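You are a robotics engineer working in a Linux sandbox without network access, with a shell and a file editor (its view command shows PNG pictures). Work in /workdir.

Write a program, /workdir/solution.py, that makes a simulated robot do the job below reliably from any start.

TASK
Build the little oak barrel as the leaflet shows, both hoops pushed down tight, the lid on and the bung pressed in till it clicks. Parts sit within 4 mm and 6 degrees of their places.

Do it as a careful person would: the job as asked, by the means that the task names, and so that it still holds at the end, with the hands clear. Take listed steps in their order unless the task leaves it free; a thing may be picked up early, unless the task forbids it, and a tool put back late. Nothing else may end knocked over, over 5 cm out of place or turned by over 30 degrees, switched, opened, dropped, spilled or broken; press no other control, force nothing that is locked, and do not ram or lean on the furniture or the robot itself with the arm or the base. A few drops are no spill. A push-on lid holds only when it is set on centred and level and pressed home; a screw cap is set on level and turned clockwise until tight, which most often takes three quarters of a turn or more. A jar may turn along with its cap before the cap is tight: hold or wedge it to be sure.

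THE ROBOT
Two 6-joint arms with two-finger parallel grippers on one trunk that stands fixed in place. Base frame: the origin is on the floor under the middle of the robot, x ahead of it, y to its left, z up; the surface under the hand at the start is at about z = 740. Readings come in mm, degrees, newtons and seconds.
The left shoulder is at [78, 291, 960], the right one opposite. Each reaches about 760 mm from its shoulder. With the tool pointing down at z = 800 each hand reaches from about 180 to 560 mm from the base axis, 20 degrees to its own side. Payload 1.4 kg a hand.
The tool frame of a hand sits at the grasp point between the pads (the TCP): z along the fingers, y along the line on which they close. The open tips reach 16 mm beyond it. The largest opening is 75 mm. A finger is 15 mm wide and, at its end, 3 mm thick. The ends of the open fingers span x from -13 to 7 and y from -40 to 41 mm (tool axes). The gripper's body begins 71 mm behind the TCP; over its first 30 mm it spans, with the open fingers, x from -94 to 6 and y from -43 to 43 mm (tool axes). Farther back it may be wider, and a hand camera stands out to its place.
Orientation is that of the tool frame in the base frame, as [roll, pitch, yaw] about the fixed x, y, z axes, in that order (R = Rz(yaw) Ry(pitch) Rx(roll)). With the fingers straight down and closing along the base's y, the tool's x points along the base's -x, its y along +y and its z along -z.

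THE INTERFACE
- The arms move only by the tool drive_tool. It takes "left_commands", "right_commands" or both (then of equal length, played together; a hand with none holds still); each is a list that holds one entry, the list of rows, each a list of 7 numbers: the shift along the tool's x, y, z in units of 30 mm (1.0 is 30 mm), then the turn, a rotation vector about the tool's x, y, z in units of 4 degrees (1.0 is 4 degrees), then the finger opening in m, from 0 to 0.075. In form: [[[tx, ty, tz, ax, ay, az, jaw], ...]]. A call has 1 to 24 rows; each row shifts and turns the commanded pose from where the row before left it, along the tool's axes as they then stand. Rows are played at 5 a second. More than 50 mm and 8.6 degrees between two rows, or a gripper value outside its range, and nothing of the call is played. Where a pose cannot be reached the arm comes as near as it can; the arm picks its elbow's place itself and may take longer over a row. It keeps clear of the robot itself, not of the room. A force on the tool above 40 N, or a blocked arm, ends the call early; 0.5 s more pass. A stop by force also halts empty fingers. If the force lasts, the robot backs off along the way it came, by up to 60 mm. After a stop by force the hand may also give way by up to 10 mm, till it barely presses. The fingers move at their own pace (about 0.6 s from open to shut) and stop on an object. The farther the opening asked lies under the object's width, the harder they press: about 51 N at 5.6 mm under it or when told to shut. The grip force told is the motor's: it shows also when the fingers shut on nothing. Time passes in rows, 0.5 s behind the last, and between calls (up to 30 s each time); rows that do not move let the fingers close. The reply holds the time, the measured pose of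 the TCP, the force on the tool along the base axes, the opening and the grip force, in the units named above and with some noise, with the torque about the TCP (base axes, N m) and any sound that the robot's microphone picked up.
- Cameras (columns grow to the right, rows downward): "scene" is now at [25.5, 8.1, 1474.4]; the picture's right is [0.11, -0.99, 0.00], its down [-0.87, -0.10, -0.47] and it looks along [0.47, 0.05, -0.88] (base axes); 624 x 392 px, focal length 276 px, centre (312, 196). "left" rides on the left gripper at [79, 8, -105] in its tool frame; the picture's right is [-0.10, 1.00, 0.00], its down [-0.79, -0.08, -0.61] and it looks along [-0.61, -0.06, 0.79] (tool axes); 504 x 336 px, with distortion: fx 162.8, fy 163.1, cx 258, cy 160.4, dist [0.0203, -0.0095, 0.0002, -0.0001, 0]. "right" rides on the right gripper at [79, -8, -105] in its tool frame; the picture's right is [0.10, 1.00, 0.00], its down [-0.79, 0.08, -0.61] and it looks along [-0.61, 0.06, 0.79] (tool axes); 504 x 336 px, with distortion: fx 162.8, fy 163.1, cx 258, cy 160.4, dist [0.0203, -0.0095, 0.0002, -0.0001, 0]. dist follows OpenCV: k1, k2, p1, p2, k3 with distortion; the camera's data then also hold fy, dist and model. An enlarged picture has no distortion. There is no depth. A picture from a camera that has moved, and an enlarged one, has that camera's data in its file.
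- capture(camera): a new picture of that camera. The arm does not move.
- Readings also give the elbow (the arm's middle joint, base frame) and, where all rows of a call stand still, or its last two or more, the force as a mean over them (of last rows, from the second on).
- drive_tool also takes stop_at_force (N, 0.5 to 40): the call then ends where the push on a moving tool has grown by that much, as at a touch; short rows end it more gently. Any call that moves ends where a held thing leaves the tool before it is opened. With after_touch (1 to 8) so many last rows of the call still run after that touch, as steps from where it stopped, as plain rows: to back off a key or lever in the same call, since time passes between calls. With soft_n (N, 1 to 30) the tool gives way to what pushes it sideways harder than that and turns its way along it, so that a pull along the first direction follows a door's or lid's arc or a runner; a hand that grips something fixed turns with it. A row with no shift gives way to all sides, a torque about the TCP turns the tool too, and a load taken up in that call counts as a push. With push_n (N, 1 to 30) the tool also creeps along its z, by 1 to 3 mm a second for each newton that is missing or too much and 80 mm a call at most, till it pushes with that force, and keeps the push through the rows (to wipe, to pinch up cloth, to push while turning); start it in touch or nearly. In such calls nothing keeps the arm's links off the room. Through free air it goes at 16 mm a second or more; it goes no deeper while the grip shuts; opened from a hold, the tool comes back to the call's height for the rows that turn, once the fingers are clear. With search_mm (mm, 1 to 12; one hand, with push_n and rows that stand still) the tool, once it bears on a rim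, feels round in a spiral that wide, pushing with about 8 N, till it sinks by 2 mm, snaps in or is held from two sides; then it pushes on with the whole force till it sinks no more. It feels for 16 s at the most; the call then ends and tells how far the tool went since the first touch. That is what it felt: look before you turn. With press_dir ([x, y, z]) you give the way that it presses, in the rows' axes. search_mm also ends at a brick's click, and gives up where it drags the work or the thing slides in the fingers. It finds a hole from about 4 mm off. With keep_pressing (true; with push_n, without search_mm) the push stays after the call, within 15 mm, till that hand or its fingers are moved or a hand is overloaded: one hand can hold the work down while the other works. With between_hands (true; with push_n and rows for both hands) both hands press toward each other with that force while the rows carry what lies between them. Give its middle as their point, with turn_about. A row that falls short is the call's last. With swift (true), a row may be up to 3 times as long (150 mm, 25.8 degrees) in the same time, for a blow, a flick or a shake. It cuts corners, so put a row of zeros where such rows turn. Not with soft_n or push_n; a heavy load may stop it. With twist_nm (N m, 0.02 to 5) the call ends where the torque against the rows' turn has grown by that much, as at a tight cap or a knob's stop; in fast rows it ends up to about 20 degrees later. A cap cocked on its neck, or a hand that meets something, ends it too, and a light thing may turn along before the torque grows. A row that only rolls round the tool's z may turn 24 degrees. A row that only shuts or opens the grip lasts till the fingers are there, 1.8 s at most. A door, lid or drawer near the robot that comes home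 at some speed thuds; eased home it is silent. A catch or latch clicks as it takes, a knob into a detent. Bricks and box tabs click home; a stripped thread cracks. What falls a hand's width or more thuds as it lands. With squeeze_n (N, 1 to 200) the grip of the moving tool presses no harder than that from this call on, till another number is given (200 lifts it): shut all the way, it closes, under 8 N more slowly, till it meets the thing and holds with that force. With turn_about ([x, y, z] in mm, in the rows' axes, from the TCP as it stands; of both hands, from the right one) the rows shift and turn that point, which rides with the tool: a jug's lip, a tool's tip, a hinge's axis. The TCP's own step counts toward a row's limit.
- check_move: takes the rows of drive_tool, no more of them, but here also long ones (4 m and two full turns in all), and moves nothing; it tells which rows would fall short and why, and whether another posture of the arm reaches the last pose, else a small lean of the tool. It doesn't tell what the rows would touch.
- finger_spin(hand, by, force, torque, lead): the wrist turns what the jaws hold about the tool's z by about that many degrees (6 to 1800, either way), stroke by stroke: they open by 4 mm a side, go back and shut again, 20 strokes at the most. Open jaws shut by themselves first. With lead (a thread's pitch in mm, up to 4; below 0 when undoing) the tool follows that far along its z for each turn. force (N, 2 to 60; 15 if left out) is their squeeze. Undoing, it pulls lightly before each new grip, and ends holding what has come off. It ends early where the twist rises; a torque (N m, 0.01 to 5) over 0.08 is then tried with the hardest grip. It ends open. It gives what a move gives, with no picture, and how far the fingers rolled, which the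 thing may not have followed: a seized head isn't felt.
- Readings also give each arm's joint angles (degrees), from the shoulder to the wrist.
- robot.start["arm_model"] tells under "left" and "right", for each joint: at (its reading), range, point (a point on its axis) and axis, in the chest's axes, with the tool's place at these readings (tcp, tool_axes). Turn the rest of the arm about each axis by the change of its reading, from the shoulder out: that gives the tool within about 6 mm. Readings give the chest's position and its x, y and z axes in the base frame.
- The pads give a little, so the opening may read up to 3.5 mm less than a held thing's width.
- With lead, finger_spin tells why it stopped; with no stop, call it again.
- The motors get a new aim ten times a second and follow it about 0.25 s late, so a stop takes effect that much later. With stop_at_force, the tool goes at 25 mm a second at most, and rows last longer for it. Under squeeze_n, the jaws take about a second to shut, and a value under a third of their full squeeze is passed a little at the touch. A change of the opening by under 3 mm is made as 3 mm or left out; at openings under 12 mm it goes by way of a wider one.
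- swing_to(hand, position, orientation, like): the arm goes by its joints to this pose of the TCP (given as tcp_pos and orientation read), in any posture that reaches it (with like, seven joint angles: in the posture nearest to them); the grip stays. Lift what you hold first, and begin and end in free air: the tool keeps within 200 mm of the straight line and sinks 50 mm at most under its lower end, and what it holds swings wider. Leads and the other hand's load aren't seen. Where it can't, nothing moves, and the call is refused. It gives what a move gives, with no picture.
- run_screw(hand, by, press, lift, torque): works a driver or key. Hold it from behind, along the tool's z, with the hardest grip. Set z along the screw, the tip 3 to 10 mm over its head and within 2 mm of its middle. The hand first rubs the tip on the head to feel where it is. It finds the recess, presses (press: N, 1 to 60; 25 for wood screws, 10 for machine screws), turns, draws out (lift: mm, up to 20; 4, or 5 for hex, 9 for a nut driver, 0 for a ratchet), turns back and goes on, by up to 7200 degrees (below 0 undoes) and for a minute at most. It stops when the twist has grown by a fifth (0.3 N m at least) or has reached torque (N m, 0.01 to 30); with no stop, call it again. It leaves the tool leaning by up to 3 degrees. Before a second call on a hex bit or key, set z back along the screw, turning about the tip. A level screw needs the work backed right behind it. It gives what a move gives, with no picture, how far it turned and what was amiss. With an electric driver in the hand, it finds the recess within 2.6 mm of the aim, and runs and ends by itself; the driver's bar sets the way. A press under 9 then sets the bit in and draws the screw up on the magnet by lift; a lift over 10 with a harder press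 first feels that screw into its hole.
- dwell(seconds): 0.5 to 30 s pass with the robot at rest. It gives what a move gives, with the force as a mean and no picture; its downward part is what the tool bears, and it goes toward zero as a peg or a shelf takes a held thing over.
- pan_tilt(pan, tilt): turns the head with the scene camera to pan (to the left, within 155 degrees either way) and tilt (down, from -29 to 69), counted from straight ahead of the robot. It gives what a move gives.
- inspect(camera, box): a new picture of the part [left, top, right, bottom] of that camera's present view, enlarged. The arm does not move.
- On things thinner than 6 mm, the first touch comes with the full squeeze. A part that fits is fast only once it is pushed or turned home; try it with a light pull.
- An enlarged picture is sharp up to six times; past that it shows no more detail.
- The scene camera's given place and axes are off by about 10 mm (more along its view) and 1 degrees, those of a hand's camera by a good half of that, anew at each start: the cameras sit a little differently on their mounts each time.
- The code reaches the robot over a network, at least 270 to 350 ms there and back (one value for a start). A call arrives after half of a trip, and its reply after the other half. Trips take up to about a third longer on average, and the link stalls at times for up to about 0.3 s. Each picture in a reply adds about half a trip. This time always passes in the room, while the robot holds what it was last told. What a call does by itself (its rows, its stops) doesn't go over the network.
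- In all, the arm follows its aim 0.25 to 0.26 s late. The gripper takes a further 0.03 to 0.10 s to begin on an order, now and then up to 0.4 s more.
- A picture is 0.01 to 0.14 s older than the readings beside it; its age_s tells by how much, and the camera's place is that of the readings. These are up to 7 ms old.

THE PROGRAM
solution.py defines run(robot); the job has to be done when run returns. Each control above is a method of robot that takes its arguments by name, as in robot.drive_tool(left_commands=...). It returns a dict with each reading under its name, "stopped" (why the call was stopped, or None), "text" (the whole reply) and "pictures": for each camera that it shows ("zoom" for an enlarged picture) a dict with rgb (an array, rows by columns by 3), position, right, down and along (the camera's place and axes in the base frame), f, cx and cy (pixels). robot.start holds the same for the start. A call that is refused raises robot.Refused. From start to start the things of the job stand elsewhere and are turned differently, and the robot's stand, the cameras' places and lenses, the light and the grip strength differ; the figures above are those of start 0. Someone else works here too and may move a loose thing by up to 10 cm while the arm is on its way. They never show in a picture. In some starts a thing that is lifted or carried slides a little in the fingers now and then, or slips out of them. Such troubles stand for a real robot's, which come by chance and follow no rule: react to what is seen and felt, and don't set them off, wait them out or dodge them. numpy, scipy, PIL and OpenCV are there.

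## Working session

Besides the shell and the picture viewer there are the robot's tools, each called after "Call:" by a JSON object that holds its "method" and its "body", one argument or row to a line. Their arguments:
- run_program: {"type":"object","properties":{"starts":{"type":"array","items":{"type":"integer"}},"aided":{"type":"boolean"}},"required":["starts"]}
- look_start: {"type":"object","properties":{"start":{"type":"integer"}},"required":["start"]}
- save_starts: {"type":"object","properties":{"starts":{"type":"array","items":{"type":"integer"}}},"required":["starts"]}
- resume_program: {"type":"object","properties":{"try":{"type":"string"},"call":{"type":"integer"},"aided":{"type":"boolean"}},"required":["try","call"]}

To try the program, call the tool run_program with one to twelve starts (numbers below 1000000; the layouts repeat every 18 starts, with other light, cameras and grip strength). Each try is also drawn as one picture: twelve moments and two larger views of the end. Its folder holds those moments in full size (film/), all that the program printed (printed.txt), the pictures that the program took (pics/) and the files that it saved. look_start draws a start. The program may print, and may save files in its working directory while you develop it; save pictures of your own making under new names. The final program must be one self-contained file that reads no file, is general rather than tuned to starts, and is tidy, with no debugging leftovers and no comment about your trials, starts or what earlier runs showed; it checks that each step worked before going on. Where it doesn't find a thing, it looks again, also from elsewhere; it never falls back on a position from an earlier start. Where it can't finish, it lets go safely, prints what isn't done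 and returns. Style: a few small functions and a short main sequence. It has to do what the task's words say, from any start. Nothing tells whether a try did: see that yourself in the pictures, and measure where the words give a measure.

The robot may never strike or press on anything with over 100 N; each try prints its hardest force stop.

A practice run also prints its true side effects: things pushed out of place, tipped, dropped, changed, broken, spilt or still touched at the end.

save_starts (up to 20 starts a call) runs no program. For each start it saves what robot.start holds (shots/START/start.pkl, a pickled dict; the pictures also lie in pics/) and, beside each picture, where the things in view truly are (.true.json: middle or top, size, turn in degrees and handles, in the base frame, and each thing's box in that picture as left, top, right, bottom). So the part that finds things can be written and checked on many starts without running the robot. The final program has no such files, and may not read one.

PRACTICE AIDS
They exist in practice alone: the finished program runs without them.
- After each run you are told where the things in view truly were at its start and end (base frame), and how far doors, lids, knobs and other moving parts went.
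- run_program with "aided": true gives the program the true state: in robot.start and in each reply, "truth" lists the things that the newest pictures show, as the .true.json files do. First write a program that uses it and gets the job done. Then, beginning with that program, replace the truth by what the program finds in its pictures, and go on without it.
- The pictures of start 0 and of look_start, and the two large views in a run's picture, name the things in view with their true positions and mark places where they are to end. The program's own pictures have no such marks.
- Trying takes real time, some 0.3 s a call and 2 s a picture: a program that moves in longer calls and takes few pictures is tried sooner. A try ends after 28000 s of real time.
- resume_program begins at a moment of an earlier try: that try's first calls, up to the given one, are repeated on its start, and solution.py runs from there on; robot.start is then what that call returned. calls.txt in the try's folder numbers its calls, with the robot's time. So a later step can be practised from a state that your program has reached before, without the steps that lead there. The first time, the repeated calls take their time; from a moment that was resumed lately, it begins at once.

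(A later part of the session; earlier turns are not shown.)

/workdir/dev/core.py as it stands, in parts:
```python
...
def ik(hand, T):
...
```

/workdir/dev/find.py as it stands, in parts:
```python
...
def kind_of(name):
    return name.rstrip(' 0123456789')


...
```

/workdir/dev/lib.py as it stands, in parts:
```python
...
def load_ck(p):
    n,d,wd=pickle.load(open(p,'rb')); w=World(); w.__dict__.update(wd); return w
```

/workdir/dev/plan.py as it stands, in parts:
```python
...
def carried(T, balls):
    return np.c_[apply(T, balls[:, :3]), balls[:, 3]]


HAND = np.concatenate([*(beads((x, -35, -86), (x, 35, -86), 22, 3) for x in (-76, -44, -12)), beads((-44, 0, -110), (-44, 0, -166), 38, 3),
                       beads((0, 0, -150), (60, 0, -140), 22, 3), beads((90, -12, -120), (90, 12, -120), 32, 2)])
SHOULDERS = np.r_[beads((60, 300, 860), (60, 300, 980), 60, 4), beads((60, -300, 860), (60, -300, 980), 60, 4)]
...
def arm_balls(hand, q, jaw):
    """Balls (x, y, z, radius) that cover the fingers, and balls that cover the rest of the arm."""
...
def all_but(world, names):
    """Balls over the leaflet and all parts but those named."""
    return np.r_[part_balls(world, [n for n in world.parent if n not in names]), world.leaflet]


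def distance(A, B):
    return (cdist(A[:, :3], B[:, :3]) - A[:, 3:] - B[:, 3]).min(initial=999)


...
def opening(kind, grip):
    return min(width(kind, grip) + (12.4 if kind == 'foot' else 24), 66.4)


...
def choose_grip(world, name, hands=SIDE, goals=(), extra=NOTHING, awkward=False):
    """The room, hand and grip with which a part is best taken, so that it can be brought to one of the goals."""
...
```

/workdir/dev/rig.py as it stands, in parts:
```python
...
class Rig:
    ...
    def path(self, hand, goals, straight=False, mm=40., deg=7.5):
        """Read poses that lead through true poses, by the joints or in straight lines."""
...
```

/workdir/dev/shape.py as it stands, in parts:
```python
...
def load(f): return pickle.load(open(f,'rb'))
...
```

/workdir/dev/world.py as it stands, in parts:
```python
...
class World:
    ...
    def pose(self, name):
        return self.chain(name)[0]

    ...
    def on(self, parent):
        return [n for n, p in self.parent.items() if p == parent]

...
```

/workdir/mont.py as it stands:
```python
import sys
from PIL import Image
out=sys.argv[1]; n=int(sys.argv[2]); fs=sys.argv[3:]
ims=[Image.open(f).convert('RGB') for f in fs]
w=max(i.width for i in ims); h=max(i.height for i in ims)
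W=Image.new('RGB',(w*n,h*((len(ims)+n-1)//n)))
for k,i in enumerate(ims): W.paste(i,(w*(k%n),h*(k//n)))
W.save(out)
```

```bash
cd /workdir/dev; cat > p4.py <<'E'
from lib import *
from scipy.optimize import least_squares
data=pickle.load(open('/tmp/bodydata.pkl','rb'))
Ts=np.array([d[0] for d in data]); y=np.array([d[1] for d in data])
def balls(p):
    B=p[2:].reshape(-1,4)
    return np.r_[B,B*(1,-1,1,1)]
def dist(p):
    B=balls(p)
    P=np.einsum('nij,bj->nbi',Ts[:,:3,:3],B[:,:3])+Ts[:,None,:3,3]
    a,b=P[...,0]-p[0],P[...,2]-p[1]
    return np.hypot(np.maximum(a,0),np.maximum(b,0))+np.minimum(np.maximum(a,b),0)-B[:,3]
sh=np.array([distance(carried(T,HAND),SHOULDERS) for T in Ts])
use=sh>8
def res(p):
    d=dist(p).min(1)
    r=np.where(y==1,np.maximum(d+.5,0),np.maximum(.5-d,0))[use]
    return np.r_[r,(p-p0)*.02,(p-p0)[:2]*1]
rng=np.random.default_rng(0)
res_all=[]
for k in range(40):
    init=np.array([(0,20,0,25),(-76,35,-86,50),(90,12,-120,24),(-44,35,-100,50)],float)+rng.normal(0,1,(4,4))*[20,15,25,8]*(k>0)
    p0=np.r_[146,843,np.ravel(init)].astype(float)
    r=least_squares(res,p0,loss='soft_l1',f_scale=2)
    res_all.append((r.cost,r.x))
res_all.sort(key=lambda a:a[0])
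for c,x in res_all[:3]:
    d=dist(x).min(1)
    print(x[:2],x[2:].reshape(-1,4),'cost',c,'errors>3',((y==1)&(d>3)&use).sum(),((y==0)&(d<-3)&use).sum(), 'errors>8',((y==1)&(d>8)&use).sum(),((y==0)&(d<-8)&use).sum())
d=dist(res_all[0][1]).min(1)
for i in np.flatnonzero((y==1)&(d>6)): print('  ',Ts[i][:3,3].round(),Ts[i][:3,2].round(1),ik('left',Ts[i]).round(),d[i].round(),sh[i].round())
E
python3 p4.py
```

```text
[164.17 854.65] [[  -3.47   30.53    8.92   10.28]
 [ -94.     49.88  -32.09   -9.86]
 [  92.07   -2.25 -100.3    -4.45]
 [ -19.23   19.62  -34.09   34.47]] cost 3022.707874860751 errors>3 37 51 errors>8 19 40
[162.1  852.38] [[ -1.1   34.76  11.72   8.43]
 [-93.96  48.7  -32.58  -7.08]
 [ 93.58  -1.9  -99.3   -3.19]
 [-19.13  19.17 -33.06  36.98]] cost 3022.9858267481086 errors>3 38 50 errors>8 18 40
[163.67 855.33] [[ -3.27  31.17   8.02  10.31]
 [-94.95  51.54 -31.6  -11.09]
 [ 93.5    5.94 -98.29  -7.04]
 [-19.34  19.59 -35.35  35.12]] cost 3023.790763202801 errors>3 36 52 errors>8 19 40
   [186. 392. 886.] [ 0.4 -0.2 -0.9] [-83. -16. 152.  55.  62.  68.] 14.0 21.0
   [252. 284. 814.] [ 0.1 -0.1 -1. ] [-15.  -6. 154.  31.  82.  96.] 16.0 56.0
   [234. 255. 806.] [-0.  0. -1.] [  1.  -8. 156.  32.  90. 105.] 9.0 42.0
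   [288. 242. 766.] [ 0.3 -0.  -1. ] [ 14.  12. 148.   5.  91.   6.] 14.0 25.0
   [220. 335. 814.] [ 0.1  0.2 -1. ] [-12. -15. 157.  28. 102.  50.] 8.0 24.0
   [224. 327. 886.] [ 0.2  0.1 -1. ] [ -9. -26. 145.  47.  96.  23.] 43.0 -27.0
   [282.  16. 846.] [ 0.4  0.4 -0.9] [ 70.  40.  92.  61. 117. -62.] 24.0 170.0
   [223. 382. 806.] [ 0.1  0.3 -1. ] [-27.  -8. 154.  24. 101.  48.] 8.0 33.0
   [268.   7. 774.] [-0. -0. -1.] [  62.   32.  113.   34.   90. -101.] 9.0 208.0
   [265. 117. 814.] [ 0.1  0.1 -1. ] [ 55.  17. 127.  38.  98. -73.] 11.0 161.0
   [247. 323. 806.] [-0.  0. -1.] [-21.  -4. 152.  32.  90.  91.] 11.0 66.0
   [227. 512. 758.] [ 0.1  0.2 -1. ] [-52.  19. 140.   6.  94.  15.] 14.0 62.0
   [270. 276. 902.] [ 0.5 -0.1 -0.9] [  5. -31. 147.  34.  87.  -6.] 93.0 -17.0
   [219. -55. 806.] [ 0. -0. -1.] [66. 44. 84. 52. 90. -3.] 9.0 141.0
   [233. 287. 822.] [ 0.  -0.3 -1. ] [-24.  -3. 152.  36.  76.  72.] 12.0 53.0
   [304.  69. 822.] [ 0.6 -0.3 -0.8] [ 49.   7. 144.  -8. 106.  20.] 19.0 106.0
   [261. 150. 814.] [ 0.1  0.1 -1. ] [ 51.  14. 132.  37.  98. -70.] 13.0 138.0
   [209. 393. 806.] [ 0. -0. -1.] [-18.  -3. 151.  32.  90. -69.] 8.0 62.0
   [305.   2. 822.] [ 0.6 -0.2 -0.8] [ 58.  18. 129.   0. 114.  32.] 16.0 172.0
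   [184. 292. 902.] [ 0. -0. -1.] [ 21. -28. 143.  64.  90. -55.] 28.0 16.0
   [282. 339. 766.] [ 0.3 -0.1 -1. ] [-10.  10. 150.   6.  84. -22.] 10.0 25.0
   [283. 193. 766.] [ 0.3  0.  -1. ] [ 26.  14. 144.   8.  97.  27.] 8.0 53.0
   [269.  60. 814.] [ 0.1  0.  -1. ] [  61.   19.  125.   34.   98. -101.] 7.0 179.0
   [227.  88. 782.] [-0.2 -0.5 -0.9] [ 43.  13. 142.  14.  62. -67.] 10.0 132.0
   [220.  61. 798.] [-0.   0.3 -1. ] [ 61.  38. 102.  54.  95. -17.] 7.0 140.0
   [198. 402. 886.] [ 0.5 -0.2 -0.9] [-80. -18. 153.  52.  61.  77.] 17.0 28.0
```

```bash
cd /workdir/runs; ls -d 038*; cd 038_start1042; grep -n "Trying\|DROP\|drop" log.txt | head -20; ls o22*.jpg; python3 /workdir/mont.py /tmp/m.png 2 o221.jpg o224.jpg o226.jpg $(ls o21*.jpg | tail -1)
```

```text
038_start1005
038_start1012
038_start1019
038_start1024
038_start1025
038_start1028
038_start1029
038_start1033
038_start1042
038_start1048
038_start1051
038_start1055
33:   !! [27] CHAOS drop of stave 5 row 4/17 at [452.9, -114.2, 864.7]
166:   !! [210] CHAOS drop of stave 0 row 1/9 at [355.4, -111.1, 968.3]
o221.jpg
o224.jpg
o226.jpgls: cannot access 'o21*.jpg': No such file or directory
```

View /tmp/m.png

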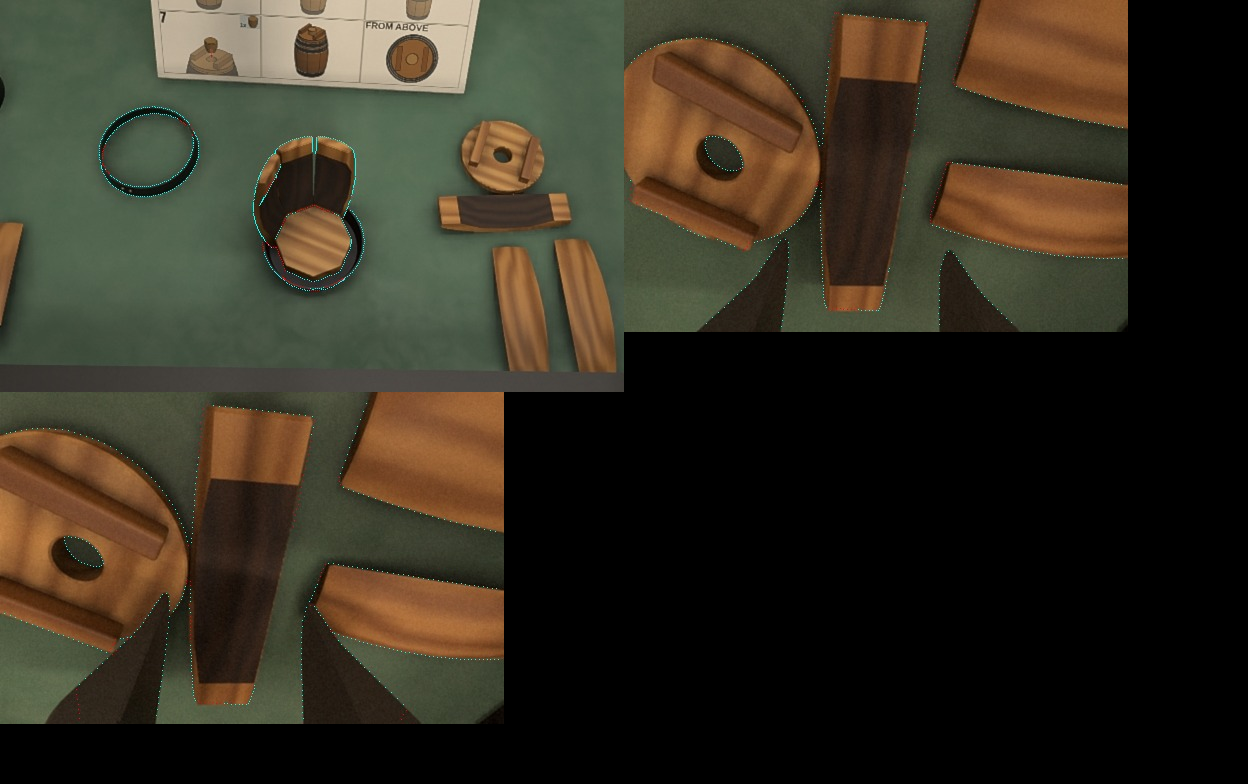

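```bash
cd /workdir/dev; ls ../runs/034_start18 | grep -v "^o\|^see\|^pic" | head -30; ls ../runs/038_start1042 | grep ck; cat > g1.py <<'E'
from lib import *
import sys,os
for p in sorted(glob.glob('/workdir/runs/034_*'))+sorted(glob.glob('/workdir/runs/038_*')):
    cks=sorted(glob.glob(p+'/ck_*.pkl'),key=os.path.getmtime)
    w=load_ck(cks[0])
    if not hasattr(w,'leaflet'): w.leaflet=np.zeros((0,4))
    out=[]
    for n in w.on(None):
        free,h,g=choose_grip(w,n)
        if h is None: out.append((n,None)); continue
        T=w.pose(n)@g
        f,a=arm_balls(h,ik(h,T),opening(kind_of(n),g))
        out.append((n.replace('stave ','s'),round(free),round(distance(f,all_but(w,[n])))))
    print(p[-9:],os.path.basename(cks[0]),' '.join('%s:%s/%s'%o for o in out if len(o)==3))
E
python3 g1.py
```

```text
calls.txt
ck_017.pkl
ck_065.pkl
ck_099.pkl
ck_133.pkl
ck_166.pkl
ck_199.pkl
ck_232.pkl
ck_265.pkl
ck_298.pkl
ck_331.pkl
ck_351.pkl
ck_371.pkl
ck_391.pkl
ck_420.pkl
ck_441.pkl
ck_450.pkl
film
film.png
log.txt
printed.txt
solution.py
ck_017.pkl
ck_039.pkl
ck_054.pkl
ck_086.pkl
ck_120.pkl
ck_154.pkl
ck_187.pkl
ck_222.pkl
ck_238.pkl
ck_254.pkl
ck_270.pkl
ck_286.pkl
ck_t027.pkl
ck_t044.pkl
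ck_t210.pkl
ck_t228.pkl
ck_t244.pkl
ck_t260.pkl
ck_t276.pkl
ck_t292.pkl
4_start18 ck_017.pkl foot:22/55 lid:19/28 large hoop:22/70 small hoop:16/79 s0:21/15 s1:21/16 s2:21/21 s3:21/11 s4:21/11 s5:21/14 s6:21/25 s7:21/53 bung:22/111
4_start19 ck_017.pkl foot:22/50 lid:22/78 large hoop:22/15 small hoop:22/88 s0:21/11 s1:21/11 s2:21/16 s3:20/10 s4:21/46 s5:20/10 s6:21/64 s7:20/9 bung:22/56
4_start20 ck_017.pkl foot:22/38 lid:22/94 large hoop:22/44 small hoop:21/132 s0:21/14 s1:19/6 s2:21/15 s3:21/10 s4:21/9 s5:21/74 s6:20/7 s7:21/15 bung:22/56
4_start21 ck_017.pkl foot:22/51 lid:21/64 large hoop:22/25 small hoop:22/82 s0:21/28 s1:21/15 s2:20/12 s3:21/14 s4:21/74 s5:21/11 s6:20/17 s7:21/35 bung:22/15
4_start22 ck_017.pkl foot:22/81 lid:22/103 large hoop:22/55 small hoop:22/130 s0:20/7 s1:21/27 s2:21/19 s3:21/20 s4:21/9 s5:21/11 s6:21/40 s7:21/43 bung:20/147
4_start23 ck_017.pkl foot:22/29 lid:22/64 large hoop:22/57 small hoop:22/116 s0:21/13 s1:21/17 s2:21/27 s3:21/41 s4:21/25 s5:21/15 s6:21/14 s7:21/37 bung:22/50
4_start24 ck_017.pkl foot:22/35 lid:22/63 large hoop:22/82 small hoop:22/140 s0:20/37 s1:21/11 s2:21/17 s3:20/13 s4:20/17 s5:21/12 s6:21/37 s7:21/24 bung:22/61
4_start25 ck_017.pkl foot:22/45 lid:22/37 large hoop:22/8 small hoop:22/135 s0:21/34 s1:21/18 s2:21/15 s3:21/17 s4:21/15 s5:20/50 s6:21/17 s7:21/63 bung:22/56
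4_start26 ck_017.pkl foot:22/42 lid:22/48 large hoop:22/54 small hoop:20/162 s0:21/22 s1:21/19 s2:21/12 s3:21/22 s4:21/15 s5:21/12 s6:21/29 s7:21/41 bung:20/55
4_start27 ck_017.pkl foot:22/49 lid:22/42 large hoop:22/39 small hoop:22/97 s0:21/31 s1:20/13 s2:21/27 s3:21/57 s4:21/31 s5:20/30 s6:20/75 s7:20/13 bung:22/103
4_start28 ck_017.pkl foot:22/26 lid:22/71 large hoop:22/36 small hoop:22/102 s0:21/21 s1:21/25 s2:20/15 s3:20/22 s4:21/34 s5:21/61 s6:21/13 s7:20/26 bung:22/26
4_start29 ck_017.pkl foot:22/71 lid:22/64 large hoop:22/17 small hoop:22/114 s0:17/4 s1:21/24 s2:21/18 s3:21/50 s4:21/27 s5:14/2 s6:21/17 s7:20/22 bung:22/62
start1005 ck_017.pkl foot:22/77 lid:22/88 large hoop:22/28 small hoop:22/130 s0:21/15 s1:20/15 s2:20/26 s3:21/19 s4:21/14 s5:20/16 s6:20/11 s7:20/9 bung:22/105
start1012 ck_017.pkl foot:22/81 lid:22/102 large hoop:22/56 small hoop:22/130 s0:21/27 s1:21/8 s2:21/20 s3:21/19 s4:21/8 s5:21/40 s6:21/11 s7:21/42 bung:20/129
start1019 ck_017.pkl foot:22/71 lid:22/64 large hoop:22/14 small hoop:22/132 s0:17/4 s1:21/24 s2:21/50 s3:21/18 s4:14/2 s5:21/27 s6:21/17 s7:20/22 bung:22/61
start1024 ck_017.pkl foot:22/100 lid:22/82 large hoop:22/59 small hoop:22/109 s0:21/39 s1:22/60 s2:20/9 s3:20/34 s4:20/7 s5:18/6 s6:19/8 s7:21/71 bung:22/49
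start1025 ck_017.pkl foot:22/52 lid:22/61 large hoop:22/71 small hoop:20/113 s0:21/58 s1:21/10 s2:21/38 s3:21/8 s4:21/28 s5:21/12 s6:21/10 s7:21/8 bung:20/86
start1028 ck_017.pkl foot:22/39 lid:22/94 large hoop:22/40 small hoop:22/137 s0:21/14 s1:21/10 s2:21/15 s3:20/6 s4:21/9 s5:21/73 s6:20/7 s7:21/14 bung:22/56
start1029 ck_017.pkl foot:22/46 lid:21/64 large hoop:22/43 small hoop:22/100 s0:21/28 s1:20/15 s2:20/12 s3:21/14 s4:21/74 s5:21/12 s6:20/17 s7:21/35 bung:22/15
start1033 ck_017.pkl foot:22/56 lid:22/38 large hoop:22/38 small hoop:22/134 s0:21/17 s1:21/18 s2:21/16 s3:21/17 s4:21/34 s5:21/15 s6:20/50 s7:21/64 bung:22/56
start1042 ck_017.pkl foot:22/68 lid:22/86 large hoop:22/40 small hoop:22/129 s0:21/39 s1:20/9 s2:20/36 s3:20/7 s4:18/7 s5:22/60 s6:20/8 s7:21/71 bung:22/50
start1048 ck_017.pkl foot:22/39 lid:22/103 large hoop:22/51 small hoop:22/130 s0:21/20 s1:21/10 s2:21/19 s3:21/28 s4:21/40 s5:21/8 s6:20/7 s7:21/42 bung:20/121
start1051 ck_017.pkl foot:22/57 lid:22/38 large hoop:22/25 small hoop:22/135 s0:21/17 s1:21/18 s2:21/17 s3:21/15 s4:21/16 s5:21/34 s6:20/50 s7:21/63 bung:22/56
start1055 ck_017.pkl foot:22/35 lid:22/64 large hoop:22/29 small hoop:22/134 s0:16/4 s1:21/50 s2:21/24 s3:21/18 s4:21/27 s5:14/2 s6:21/17 s7:20/21 bung:22/61
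```

```bash
cd /workdir/runs/038_start1051; grep -n "CHAOS\|TROUBLE\|!!" log.txt | head -12;  python3 /workdir/mont.py /tmp/m.png 3 o339.jpg o342.jpg o345.jpg o348.jpg ../038_start1025/o460.jpg ../038_start1025/o463.jpg; cd ../038_start1028; grep -n "!!" log.txt | head;  cd ../038_start1005; grep -n "!!" log.txt | head -30
```

```text
31:   !! [24] stopped in row 6 (right hand): the held thing left the tool
32:TROUBLE [24] stopped in row 6 (right hand): the held thing left the tool; the commanded pose is now the measured one
99:   !! [114] stopped in row 6 (right hand): touch
110:   !! [125] stopped in row 4 (right hand): the held thing left the tool
111:TROUBLE [125] stopped in row 4 (right hand): the held thing left the tool; the commanded pose is now the measured one
258:   !! [328] CHAOS drop of stave 7 row 3/5 at [258.2, 26.4, 923.7]
259:TROUBLE [328] CHAOS the held thing left the tool
282:   !! [359] stopped in row 6 (right hand): the held thing left the tool
283:TROUBLE [359] stopped in row 6 (right hand): the held thing left the tool; the commanded pose is now the measured one
327:TROUBLE [416] a stave is missing
338:   !! [430] left hand out of reach, approached as far as the arm can: row 10 (row 10: the arm would meet the robot's body; short by 16.0 mm and 0.0 degrees)
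341:TROUBLE [432] the stave is not where it was
68:   !! [79] stopped in row 6 (right hand): touch
94:   !! [113] stopped in row 6 (left hand): touch
157:   !! [193] CHAOS drop of stave 6 row 5/11 at [372.2, 162.9, 935.1]
188:   !! [236] stopped in row 6 (right hand): touch
225:   !! [283] CHAOS drop of stave 5 row 12/17 at [342.3, 157.3, 941.8]
245:   !! [307] stopped in row 4 (left hand): touch
247:   !! [308] stopped in row 3 (left hand): touch
261:   !! [324] stopped in row 3 (left hand): touch
263:   !! [325] stopped in row 3 (left hand): touch
276:   !! [341] stopped in row 4 (left hand): touch
64:   !! [73] CHAOS drop of stave 3 row 1/11 at [335.9, 81.2, 953.5]
127:   !! [163] stopped in row 6 (left hand): touch
185:   !! [239] stopped in row 4 (left hand): touch
187:   !! [240] stopped in row 4 (left hand): touch
205:   !! [261] stopped in row 6 (left hand): touch
329:   !! [418] stopped in row 5 (left hand): touch
348:   !! [443] stopped in row 6 (right hand): touch
380:   !! [484] CHAOS drop of stave 4 row 15/24 at [163.4, 136.1, 1010.6]
411:   !! [527] stopped in row 6 (right hand): touch
461:   !! [590] stopped in row 18 (right hand): touch
469:   !! [599] stopped in row 18 (right hand): touch
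477:   !! [608] stopped in row 13 (left hand): touch
492:   !! [626] stopped in row 13 (left hand): touch
520:   !! [658] stopped in row 15 (left hand): touch
535:   !! [676] stopped in row 13 (left hand): touch
586:   !! [738] heard: snap
```

View /tmp/m.png

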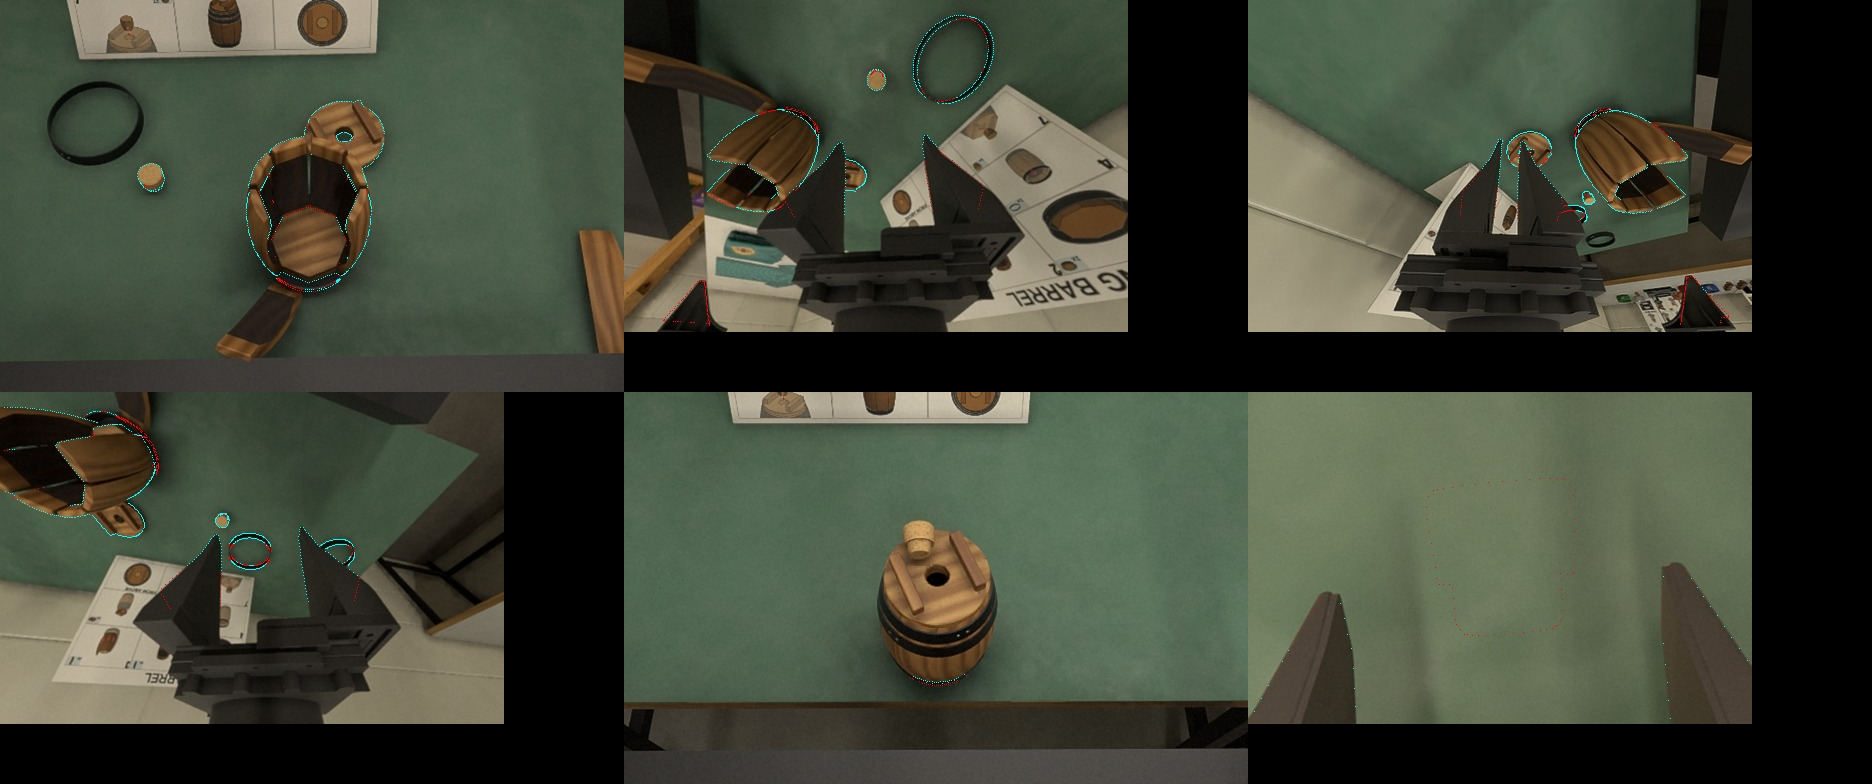

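```bash
cd /workdir/runs; cat ../dev/drops.py | head -40; grep -H "the held thing left the tool" */log.txt | grep -v CHAOS | grep TROUBLE | wc -l; grep -H -B3 "!!.*the held thing left the tool" 034*/log.txt 038*/log.txt 03[0-3]*/log.txt| cut -c1-200 | head -120
```

```text
import sys,glob,re
for d in sorted(glob.glob(f'/workdir/runs/{sys.argv[1]}_start*')):
    if len(sys.argv)>2 and d.split('start')[1] not in sys.argv[2:]: continue
    print('##',d.split('/')[-1]); last='';on=False
    for l in open(d+'/log.txt'):
        l=re.sub(r'\s+',' ',l).strip()
        if l.startswith('> ') and not l.startswith('> survey'): last=l
        if 'left the tool' in l and l.startswith('!!') or 'CHAOS drop' in l: print('  ',last[:34],'|',l.replace('the held thing left the tool','LEFT')[:90]); on=True
        elif l.startswith('TROUBLE') and 'left the tool' not in l: print('     ',l[:90]); on=True
        elif on and (l.startswith('< find') or l.startswith('> put_aside') or 'out of reach' in l): print('     ',l[:120])
15
034_start19/log.txt-    [123] left [277.6 271.9 759.5] short  F [-1.2, 0.2, 3.4] gap 47.6
034_start19/log.txt-  [125] left camera: foot 59, large 90, small 72, s0 73, s2 93, s3 90, s4 100
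034_start19/log.txt-> hand_over stave 2
034_start19/log.txt:   !! [126] stopped in row 3 (left hand): the held thing left the tool
--
034_start24/log.txt-    [39] left [486.9  43.7 767.9] short  F [1.1, 0.2, 1.1] gap 2.7
034_start24/log.txt-  [41] left camera: foot 72, lid 84
034_start24/log.txt-> put_down foot [330.   0. 740.]
034_start24/log.txt:   !! [42] stopped in row 5 (left hand): the held thing left the tool
--
034_start24/log.txt-  [340] left camera: large 88, left 92
034_start24/log.txt-    [341] left [520.9 157.5 763. ] short [ 0.4  0.  -0.6] F [-1.4, 0.5, 0.6] gap 25.3
034_start24/log.txt-    [342] left [521.  157.8 763.2] short  F [0.3, -0.5, -0.4] gap 2.3
034_start24/log.txt:   !! [343] stopped in row 6 (left hand): the held thing left the tool
--
034_start26/log.txt-  [224] right camera: lid 86, s1 90, s6 100, bung 93
034_start26/log.txt-    slid [-0.2 -2.  -0.3  0.7 -0.2  0. ]
034_start26/log.txt-> hand_over stave 1
034_start26/log.txt:   !! [225] stopped in row 9 (right hand): the held thing left the tool
--
034_start27/log.txt-  [137] left camera: s2 99, s6 67, left 99
034_start27/log.txt-    [138] left [273.2 299.1 759.7] short [-1.5  0.8 -0.8] F [0.4, 0.1, 0.5] gap 66.3
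034_start27/log.txt-    [139] left [273.2 299.2 759.8] short  F [0.4, 0.1, 0.7] gap 47.5
034_start27/log.txt:   !! [140] stopped in row 5 (left hand): the held thing left the tool
--
034_start28/log.txt-    [221] left [278.4 432.7 760. ] short  F [-1.3, -1.5, 3.0] gap 47.3
034_start28/log.txt-  [223] left camera: large 67, small 48, s6 91, s7 100
034_start28/log.txt-> hand_over stave 6
034_start28/log.txt:   !! [224] heard: thud / stopped in row 15 (left hand): the held thing left the tool
--
038_start1019/log.txt-  [103] right camera: s5 73, s7 99, right 99
038_start1019/log.txt-    [104] right [ 499.7 -138.   761.4] short [-0.2  0.5  1. ] F [-2.7, -0.2, 0.3] gap 66.2
038_start1019/log.txt-    [105] right [ 500.9 -137.3  760.9] short  F [0.1, 0.4, 1.3] gap 47.5
038_start1019/log.txt:   !! [106] stopped in row 6 (right hand): the held thing left the tool
--
038_start1051/log.txt-  [21] right camera: s0 100, s3 99, bung 88, right 99
038_start1051/log.txt-    [22] right [303. -55. 761.] short [-1.  -0.6  0.8] F [-0.2, -0.2, 0.9] gap 66.8
038_start1051/log.txt-    [23] right [302.7 -54.4 761.1] short  F [0.3, 0.0, 2.1] gap 47.5
038_start1051/log.txt:   !! [24] stopped in row 6 (right hand): the held thing left the tool
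--
038_start1051/log.txt-  [122] right camera: foot 92, s1 97, s3 99, right 98
038_start1051/log.txt-    [123] right [ 288.9 -137.6  758.9] short [-0.6 -0.3 -1.2] F [-0.5, -0.5, 0.7] gap 66.2
038_start1051/log.txt-    [124] right [ 288.6 -137.4  759.1] short  F [-0.3, 0.1, 1.8] gap 47.5
038_start1051/log.txt:   !! [125] stopped in row 4 (right hand): the held thing left the tool
--
038_start1051/log.txt-  [356] right camera: s6 100, right 97
038_start1051/log.txt-    [357] right [ 264.2 -343.2  761.3] short [0.4 0.9 0.7] F [0.4, 0.0, 0.6] gap 66.5
038_start1051/log.txt-    [358] right [ 264.1 -342.8  760.9] short  F [-0.8, -0.3, 0.5] gap 47.5
038_start1051/log.txt:   !! [359] stopped in row 6 (right hand): the held thing left the tool
```

```bash
cd /workdir/runs; grep -n "TROUBLE\|!!" 038_start1028/log.txt | tail -22 | cut -c1-150; grep -n "TROUBLE" 038_start1005/log.txt | cut -c1-150; cat 038_start1028/printed.txt | tail; cat ../dev/dbg.py
```

```text
261:   !! [324] stopped in row 3 (left hand): touch
263:   !! [325] stopped in row 3 (left hand): touch
265:TROUBLE [325] something is in the way of the left hand
276:   !! [341] stopped in row 4 (left hand): touch
278:   !! [342] stopped in row 2 (left hand): touch
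280:TROUBLE [342] something is in the way of the left hand
290:   !! [356] CHAOS drop of stave 5 row 3/6 at [320.0, 332.3, 797.4]
291:TROUBLE [356] CHAOS the held thing left the tool
369:   !! [461] stopped in row 14 (left hand): touch
377:   !! [470] stopped in row 14 (right hand): touch
410:   !! [505] left hand out of reach, approached as far as the arm can: row 5 (row 5: the arm would meet the other arm; short by 8.0 mm and 6.0 degr
427:   !! [525] CHAOS drop of lid row 7/18 at [359.3, -263.0, 966.4]
428:TROUBLE [525] CHAOS the held thing left the tool
468:   !! [576] CHAOS drop of bung row 10/14 at [340.6, -146.6, 970.2]
469:TROUBLE [576] CHAOS the held thing left the tool
483:TROUBLE [591] the bung is not where it was
505:   !! [625] CHAOS drop of bung row 12/20 at [336.2, 276.5, 962.1]
506:TROUBLE [625] CHAOS the held thing left the tool
520:TROUBLE [640] the bung is not where it was
560:TROUBLE [697] the bung has not clicked
573:TROUBLE [716] the bung has not clicked
582:   !! [730] heard: snap
65:TROUBLE [73] CHAOS the held thing left the tool
87:TROUBLE [102] no proper grip on the stave
189:TROUBLE [240] something is in the way of the left hand
232:TROUBLE [293] the stave is not where it was
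278:TROUBLE [354] no proper grip on the stave
295:TROUBLE [374] the stave is not where it was
316:TROUBLE [402] no proper grip on the stave
357:TROUBLE [450] the stave is not where it was
381:TROUBLE [484] CHAOS the held thing left the tool
Trying again: something is in the way of the left hand
Trying again: CHAOS the held thing left the tool
Trying again: CHAOS the held thing left the tool
Trying again: CHAOS the held thing left the tool
Trying again: the bung is not where it was
Trying again: CHAOS the held thing left the tool
Trying again: the bung is not where it was
Trying again: the bung has not clicked
Trying again: the bung has not clicked
The barrel is built.

import pickle, time
np.set_printoptions(precision=1, suppress=True, linewidth=170)


class Counted:
    def __init__(self, robot, n=0):
        self._r, self.n, self.start, self.Refused = robot, n, robot.start, robot.Refused

    def chaos(self, f, kw):
        rig = CUR['rig']
        for h in SIDE:
            key = h + '_commands'
            if key in kw and rig.world.on(h) and rig.jaw[h] == 0 and len([k for k in kw if k.endswith('_commands')]) == 1:
                rows = kw[key][0]
                for i, r in enumerate(rows):
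                    if CUR['rng'].random() < CUR['chaos'](rig, rig.world.on(h)[0]) * 30 * np.linalg.norm(r[:3]):
                        jaw = min(rig.world.gap[h] + 14, 75) / 1000
                        f(**{key: [rows[:i] + [[*q[:6], jaw] for q in (rows[i:] + [[0] * 7] * 3)[:3]]]})
                        self.n += 1
                        self.last = self._r.drive_tool(**{key: [[[0] * 7] * 4]})
                        self.last['stopped'] = 'CHAOS the held thing left the tool'
                        log(f'   !! [{self.n}] CHAOS drop of {rig.world.on(h)[0]} row {i}/{len(rows)} at', self.last[h + '_tcp_pos'])
                        CUR['drops'] = CUR.get('drops', 0) + 1
                        return True

    def __getattr__(self, k):
        f = getattr(self._r, k)
        def g(*a, **kw):
            self.n += 1
            if k == 'drive_tool' and CUR.get('chaos') and self.chaos(f, kw):
                return self.last
            self.last = f(*a, **kw)
            r = self.last
            extra = [l for l in r.get('text', '').split('\n') if l and not l.startswith(('left_', 'right_', 'time_s', 'chest', 'head pan', 'left joints allow', 'right joints allow', 'stops so far'))] if k in ('drive_tool', 'dwell') else []
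            if extra or r.get('stopped'):
                log(f'   !! [{self.n}]', ' / '.join(extra or [r.get('stopped')]).split('; the commanded')[0].replace('the force on the tool changed by as much as was asked', 'touch')[:200])
            return self.last
        return g


def overlay(w, view, camera, names):
    E, owner, _ = w.measure(view, camera, names)
    im = view.rgb.copy()
    if len(E):
        for (u, v), k in zip(E[:, 4:6], match(view, E, 3)):
            cv2.circle(im, (int(u + .5), int(v + .5)), 0, (0, 255, 255) if abs(k) < 1.2 else (255, 0, 0), -1)
    return im


_see = World.see
CUR = {}


def see(self, view, camera, sought, *a, **kw):
    n = CUR['rig'].robot.n
    if CUR.get('keep') == 'all':
        pickle.dump((self.__dict__, dict(cast=CUR['rig'].lens[camera.split()[0]]['cast'], rgb=view.rgb, f=view.f, cx=view.centre[0] + .5, cy=view.centre[1] + .5), camera, list(sought)), open(f'see{n:03d}.pkl', 'wb'))
    C0 = inv(self.pose(camera))
    before = {k: C0 @ self.pose(k) for k in sought}
    shares = _see(self, view, camera, sought, *a, **kw)
    C1 = inv(self.pose(camera))
    out = []
    for k, v in shares.items():
        if v is not None:
            d = to_vec(inv(before[k]) @ C1 @ self.pose(k))
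            out.append(f"{k.replace('stave ', 's').replace(' hoop', '')} {v*100:.0f}" + (f'/{np.linalg.norm(d[:3]):.0f}' if np.linalg.norm(d[:3]) > 3 else ''))
    log(f'  [{n}] {camera}:', ', '.join(out))
    cv2.imwrite(f'o{n:03d}.jpg', overlay(self, view, camera, list(sought))[..., ::-1], [cv2.IMWRITE_JPEG_QUALITY, 92])
    return shares


World.see = see


def log(*a):
    with open('log.txt', 'a') as f:
        print(*a, file=f)


def dump(rig, tag):
    d = {k: v for k, v in rig.__dict__.items() if k not in ('robot', 'world')}
    pickle.dump((rig.robot.n, d, rig.world.__dict__), open(f'ck_{tag}.pkl', 'wb'))


def begin(robot, path=None):
    if path is None:
        rig = Rig(Counted(robot))
    else:
        n, d, wd = pickle.load(open(path, 'rb'))
        rig = Rig.__new__(Rig)
        rig.__dict__.update(d)
        for l in rig.lens.values():
            l.setdefault('cast', colour_cast(l['rgb']))
        rig.world = World()
        rig.world.__dict__.update(wd)
        rig.robot = Counted(robot, n)
    CUR['rig'] = rig
    return rig



def _wrap(name, after=None):
    f = globals()[name]
    def g(*a, **kw):
        args = [x[:3, 3].round() if isinstance(x, np.ndarray) else round(x, 1) if isinstance(x, float) else x for x in a if not isinstance(x, (Rig, World, list, View))]
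        if after is None:
            log(f'> {name}', *args)
        out = f(*a, **kw)
        if after:
            log(f'< {name}', *args, after(out, *a))
        return out
    globals()[name] = g


def _pose(w, n):
    return (w.parent[n], w.pose(n)[:3, 3], 'x', w.pose(n)[:3, 0], 'z', w.pose(n)[:3, 2]) if n in w.parent else None


for _n in 'take put_aside put_down hand_over insert place_hoop press_hoop place_lid press_lid place_bung press_bung survey let_go'.split():
    _wrap(_n)
FITTING = {k: tuple(globals()[f.__name__] for f in v) for k, v in FITTING.items()}
_wrap('find', lambda out, w, v, c, n: f'{w.score:.2f} ' + ' '.join(map(str, _pose(w, n) or ['NOT FOUND'])))
_wrap('press_rim', lambda out, rig, n, y: f'{out} {to_vec(rig.world.local[n])}')
_wrap('follow_barrel', lambda out, w, v: f'{out:.2f} {to_vec(w.pose("foot"))}')
_wrap('insert', lambda out, rig, n, a: f'{to_vec(inv(seat(a)) @ rig.world.local[n])}')
_wrap('leave', lambda out, rig, h, n, s: f'{to_vec(rig.world.local[n])}')
_regard, _play, _do_step, _recover = regard, Rig.play, do_step, recover


def regard(rig, name, *o):
    L = inv(rig.world.local[name])
    out = _regard(rig, name, *o)
    d = to_vec(rig.world.local[name] @ L)
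    if np.abs(d).max() > 1.5:
        log('    slid', d)
    return out


def play(self, paths, settle=1, **options):
    out = _play(self, paths, settle, **options)
    if options or not any(paths.values()):
        for h in paths:
            err = (self.read[h][:3, 3] - paths[h][-1][:3, 3]) if paths[h] else ''
            log(f'    [{self.robot.n}] {h} {self.world.pose(h)[:3, 3]} short {err} F {out[h + "_force"]} gap {out[h + "_finger_gap"]}')
    return out


Rig.play = play


def do_step(rig, step):
    log(f'== {step} [{rig.robot.n}] t={rig.reply["time_s"]}')
    dump(rig, f'{rig.robot.n:03d}')
    try:
        _do_step(rig, step)
    except Exception as e:
        log(f'TROUBLE [{rig.robot.n}]', str(e)[:150])
        dump(rig, f't{rig.robot.n:03d}')
        raise


def recover(rig):
    try:
        _recover(rig)
    except Exception as e:
        log(f'TROUBLE in recover [{rig.robot.n}]', str(e)[:150])
        raise


_picture = Rig.picture


def picture(self, camera, *a, **kw):
    v = _picture(self, camera, *a, **kw)
    if camera == 'scene' or not a:
        pickle.dump((self.world.__dict__, dict(cast=self.lens[camera.split()[0]]['cast'], rgb=v.rgb, f=v.f, cx=v.centre[0] + .5, cy=v.centre[1] + .5), camera, []), open(f'pic{self.robot.n:03d}.pkl', 'wb'))
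    return v


Rig.picture = picture
```

```bash
cd /workdir/runs; sed -n 469,600p 038_start1028/log.txt | cut -c1-170
```

```text
TROUBLE [576] CHAOS the held thing left the tool
    [577] right [ 332.6 -149.8  970.3] short  F [-0.9, -0.6, -0.4] gap 0.0
    [578] right [ 331.7 -149.6  970.1] short  F [1.7, -0.1, 1.6] gap 15.9
> survey
< follow_barrel 0.70 [330.2  -0.3 739.    0.2   0.   22.2]
  [587] scene: 
  [587] scene: 
  [587] scene: foot 47
< find scene bung 0.97 None [ 296.5 -199.6  740. ] x [ 1. -0.  0.] z [-0.  0.  1.]
== bung [588] t=1048.7
> place_bung bung
> take bung 22.0 right [ 0. -3. 34.]
  [590] right camera: bung 4
< find right camera bung 0.94 None [ 300.9 -203.2  770. ] x [ 1.  0. -0.] z [-0. -0. -1.]
TROUBLE [591] the bung is not where it was
> survey
< follow_barrel 0.72 [330.1  -0.2 739.    0.3   0.1  22.4]
  [600] scene: 
  [600] scene: 
  [600] scene: foot 42, bung 95
== bung [601] t=1072.3
> place_bung bung
> take bung 22.0 right [ 0.  1. -7.]
  [603] right camera: bung 96
  [605] right camera: bung 98, right 51
    [606] right [ 300.2 -203.5  777.8] short [-0.7  0.3  0.7] F [0.5, -0.7, 0.4] gap 45.9
    [607] right [ 300.8 -203.8  778.2] short  F [-0.6, 0.0, 0.7] gap 21.3
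  [609] right camera: bung 66
> hand_over bung
  [612] right camera: bung 63
  [614] left camera: bung 94/5
  [616] left camera: bung 88
    [618] left [ 408.  -102.2  967. ] short  F [-1.6, 1.1, -0.9] gap 28.8
    [619] right [ 386.  -139.6  965.4] short  F [0.0, 0.1, 1.4] gap 49.2
  [621] right camera: bung 85
  [622] left camera: bung 80
   !! [625] CHAOS drop of bung row 12/20 at [336.2, 276.5, 962.1]
TROUBLE [625] CHAOS the held thing left the tool
    [626] left [329.7 279.4 964.4] short  F [-0.3, -0.8, -1.1] gap 0.0
    [627] left [329.6 279.3 964.4] short  F [0.4, 0.2, 0.3] gap 15.9
> survey
< follow_barrel 0.72 [329.9  -0.1 738.9   0.3   0.2  22.5]
  [636] scene: 
  [636] scene: 
  [636] scene: foot 43
< find scene bung 0.89 None [379.2 361.2 754. ] x [-0. -0. -1.] z [-0.7 -0.7  0.1]
== bung [637] t=1143.2
> place_bung bung
> take bung 21.6 left [-9. -1. 15.]
  [639] left camera: bung 14, left 67
< find left camera bung 0.87 None [368.4 349.  770. ] x [1. 0. 0.] z [ 0.  0. -1.]
TROUBLE [640] the bung is not where it was
> survey
< follow_barrel 0.73 [329.8  -0.1 738.9   0.4   0.2  22.4]
  [649] scene: 
  [649] scene: bung 89
  [649] scene: foot 42
== bung [650] t=1165.1
> place_bung bung
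> take bung 22.0 left [ 0.  1. -7.]
  [652] left camera: bung 94
  [654] left camera: bung 100, left 51
    [655] left [367.5 348.8 777.9] short [-0.8 -0.3  0.5] F [0.7, 0.5, 1.2] gap 45.9
    [656] left [367.7 348.5 777.5] short  F [0.0, -0.2, 3.0] gap 21.3
  [658] left camera: bung 70
> hand_over bung
  [660] left camera: bung 73
  [662] right camera: bung 93/5
  [664] right camera: bung 89
    [666] right [383.  143.1 996.1] short  F [2.7, 0.6, -0.1] gap 29.1
    [667] left [358.6 178.  996.4] short  F [-1.4, -0.5, 0.8] gap 49.5
  [669] left camera: bung 82
  [670] right camera: bung 84
  [673] right camera: bung 86
  [675] right camera: large 52, small 76, lid 78, bung 83
  [676] scene: large 71, small 62, s2 77, s6 68, lid 48
  [678] right camera: large 57, small 71, lid 79, bung 59
  [680] right camera: small 73, lid 80, bung 63
    [681] right [327.7  -7.4 944.4] short [0.5 1.1 3.6] F [0.4, -1.6, 5.6] gap 29.1
    [682] right [335.9   6.5 938.3] short [ 8.3 14.3 17.9] F [-4.6, -5.2, 16.4] gap 29.1
    [684] right [327.3  -5.8 935.1] short  F [-0.4, 0.1, -0.3] gap 42.0
  [686] right camera: lid 84
  [688] scene: foot 20, large 45, small 38, s2 45, s7 51, s6 68, s5 63, lid 87
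< leave right bung [-0.   0.   4.6  0.   0.   0. ]
== bung [688] t=1241.9
> press_bung bung
  [690] left camera: large 96, small 57, lid 94
    [692] left [344.8  -8.  942. ] short [ 18.3 -10.7   7.4] F [3.8, -0.5, 6.1] gap 9.0
  [695] left camera: lid 80
  [697] scene: foot 19, large 28, small 19, s2 47, s7 74, s6 26, s5 51, lid 93
< leave left bung [-0.   0.   4.6  0.   0.   0. ]
TROUBLE [697] the bung has not clicked
> survey
< follow_barrel 0.72 [329.8   0.8 738.9   0.2   0.   21.6]
  [706] scene: 
  [706] scene: 
  [706] scene: foot 39
== bung [707] t=1275.8
> press_bung bung
  [709] left camera: large 58, small 34, lid 95
    [711] left [333.1  -3.9 948.7] short [ 9.7 -7.8 14.4] F [-2.6, 1.9, 19.8] gap 9.0
  [714] left camera: lid 85
  [716] scene: foot 22, large 83, small 68, s2 85, s7 58, s6 75, s5 48, lid 82
< leave left bung [-0.   0.   4.6  0.   0.   0. ]
TROUBLE [716] the bung has not clicked
> survey
< follow_barrel 0.73 [329.9   0.3 738.9   0.3   0.2  22.5]
  [725] scene: 
  [725] scene: 
  [725] scene: foot 43
== bung [726] t=1309.2
> press_bung bung
  [728] left camera: large 77, small 58, lid 93
   !! [730] heard: snap
    [730] left [326.    2.4 945.6] short [ 1.2 -0.3 11.2] F [-5.4, 3.6, 23.1] gap 9.0
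  [733] left camera: lid 89
  [735] scene: foot 26, large 82, small 64, s2 89, s7 67, s6 73, s5 45, lid 86
< leave left bung [-0.   0.   4.6  0.   0.   0. ]
> survey
< follow_barrel 0.74 [330.2   0.1 738.8   0.3   0.4  22.3]
  [744] scene: 
  [744] scene: 
  [744] scene: foot 47
> let_go left
> let_go right
```

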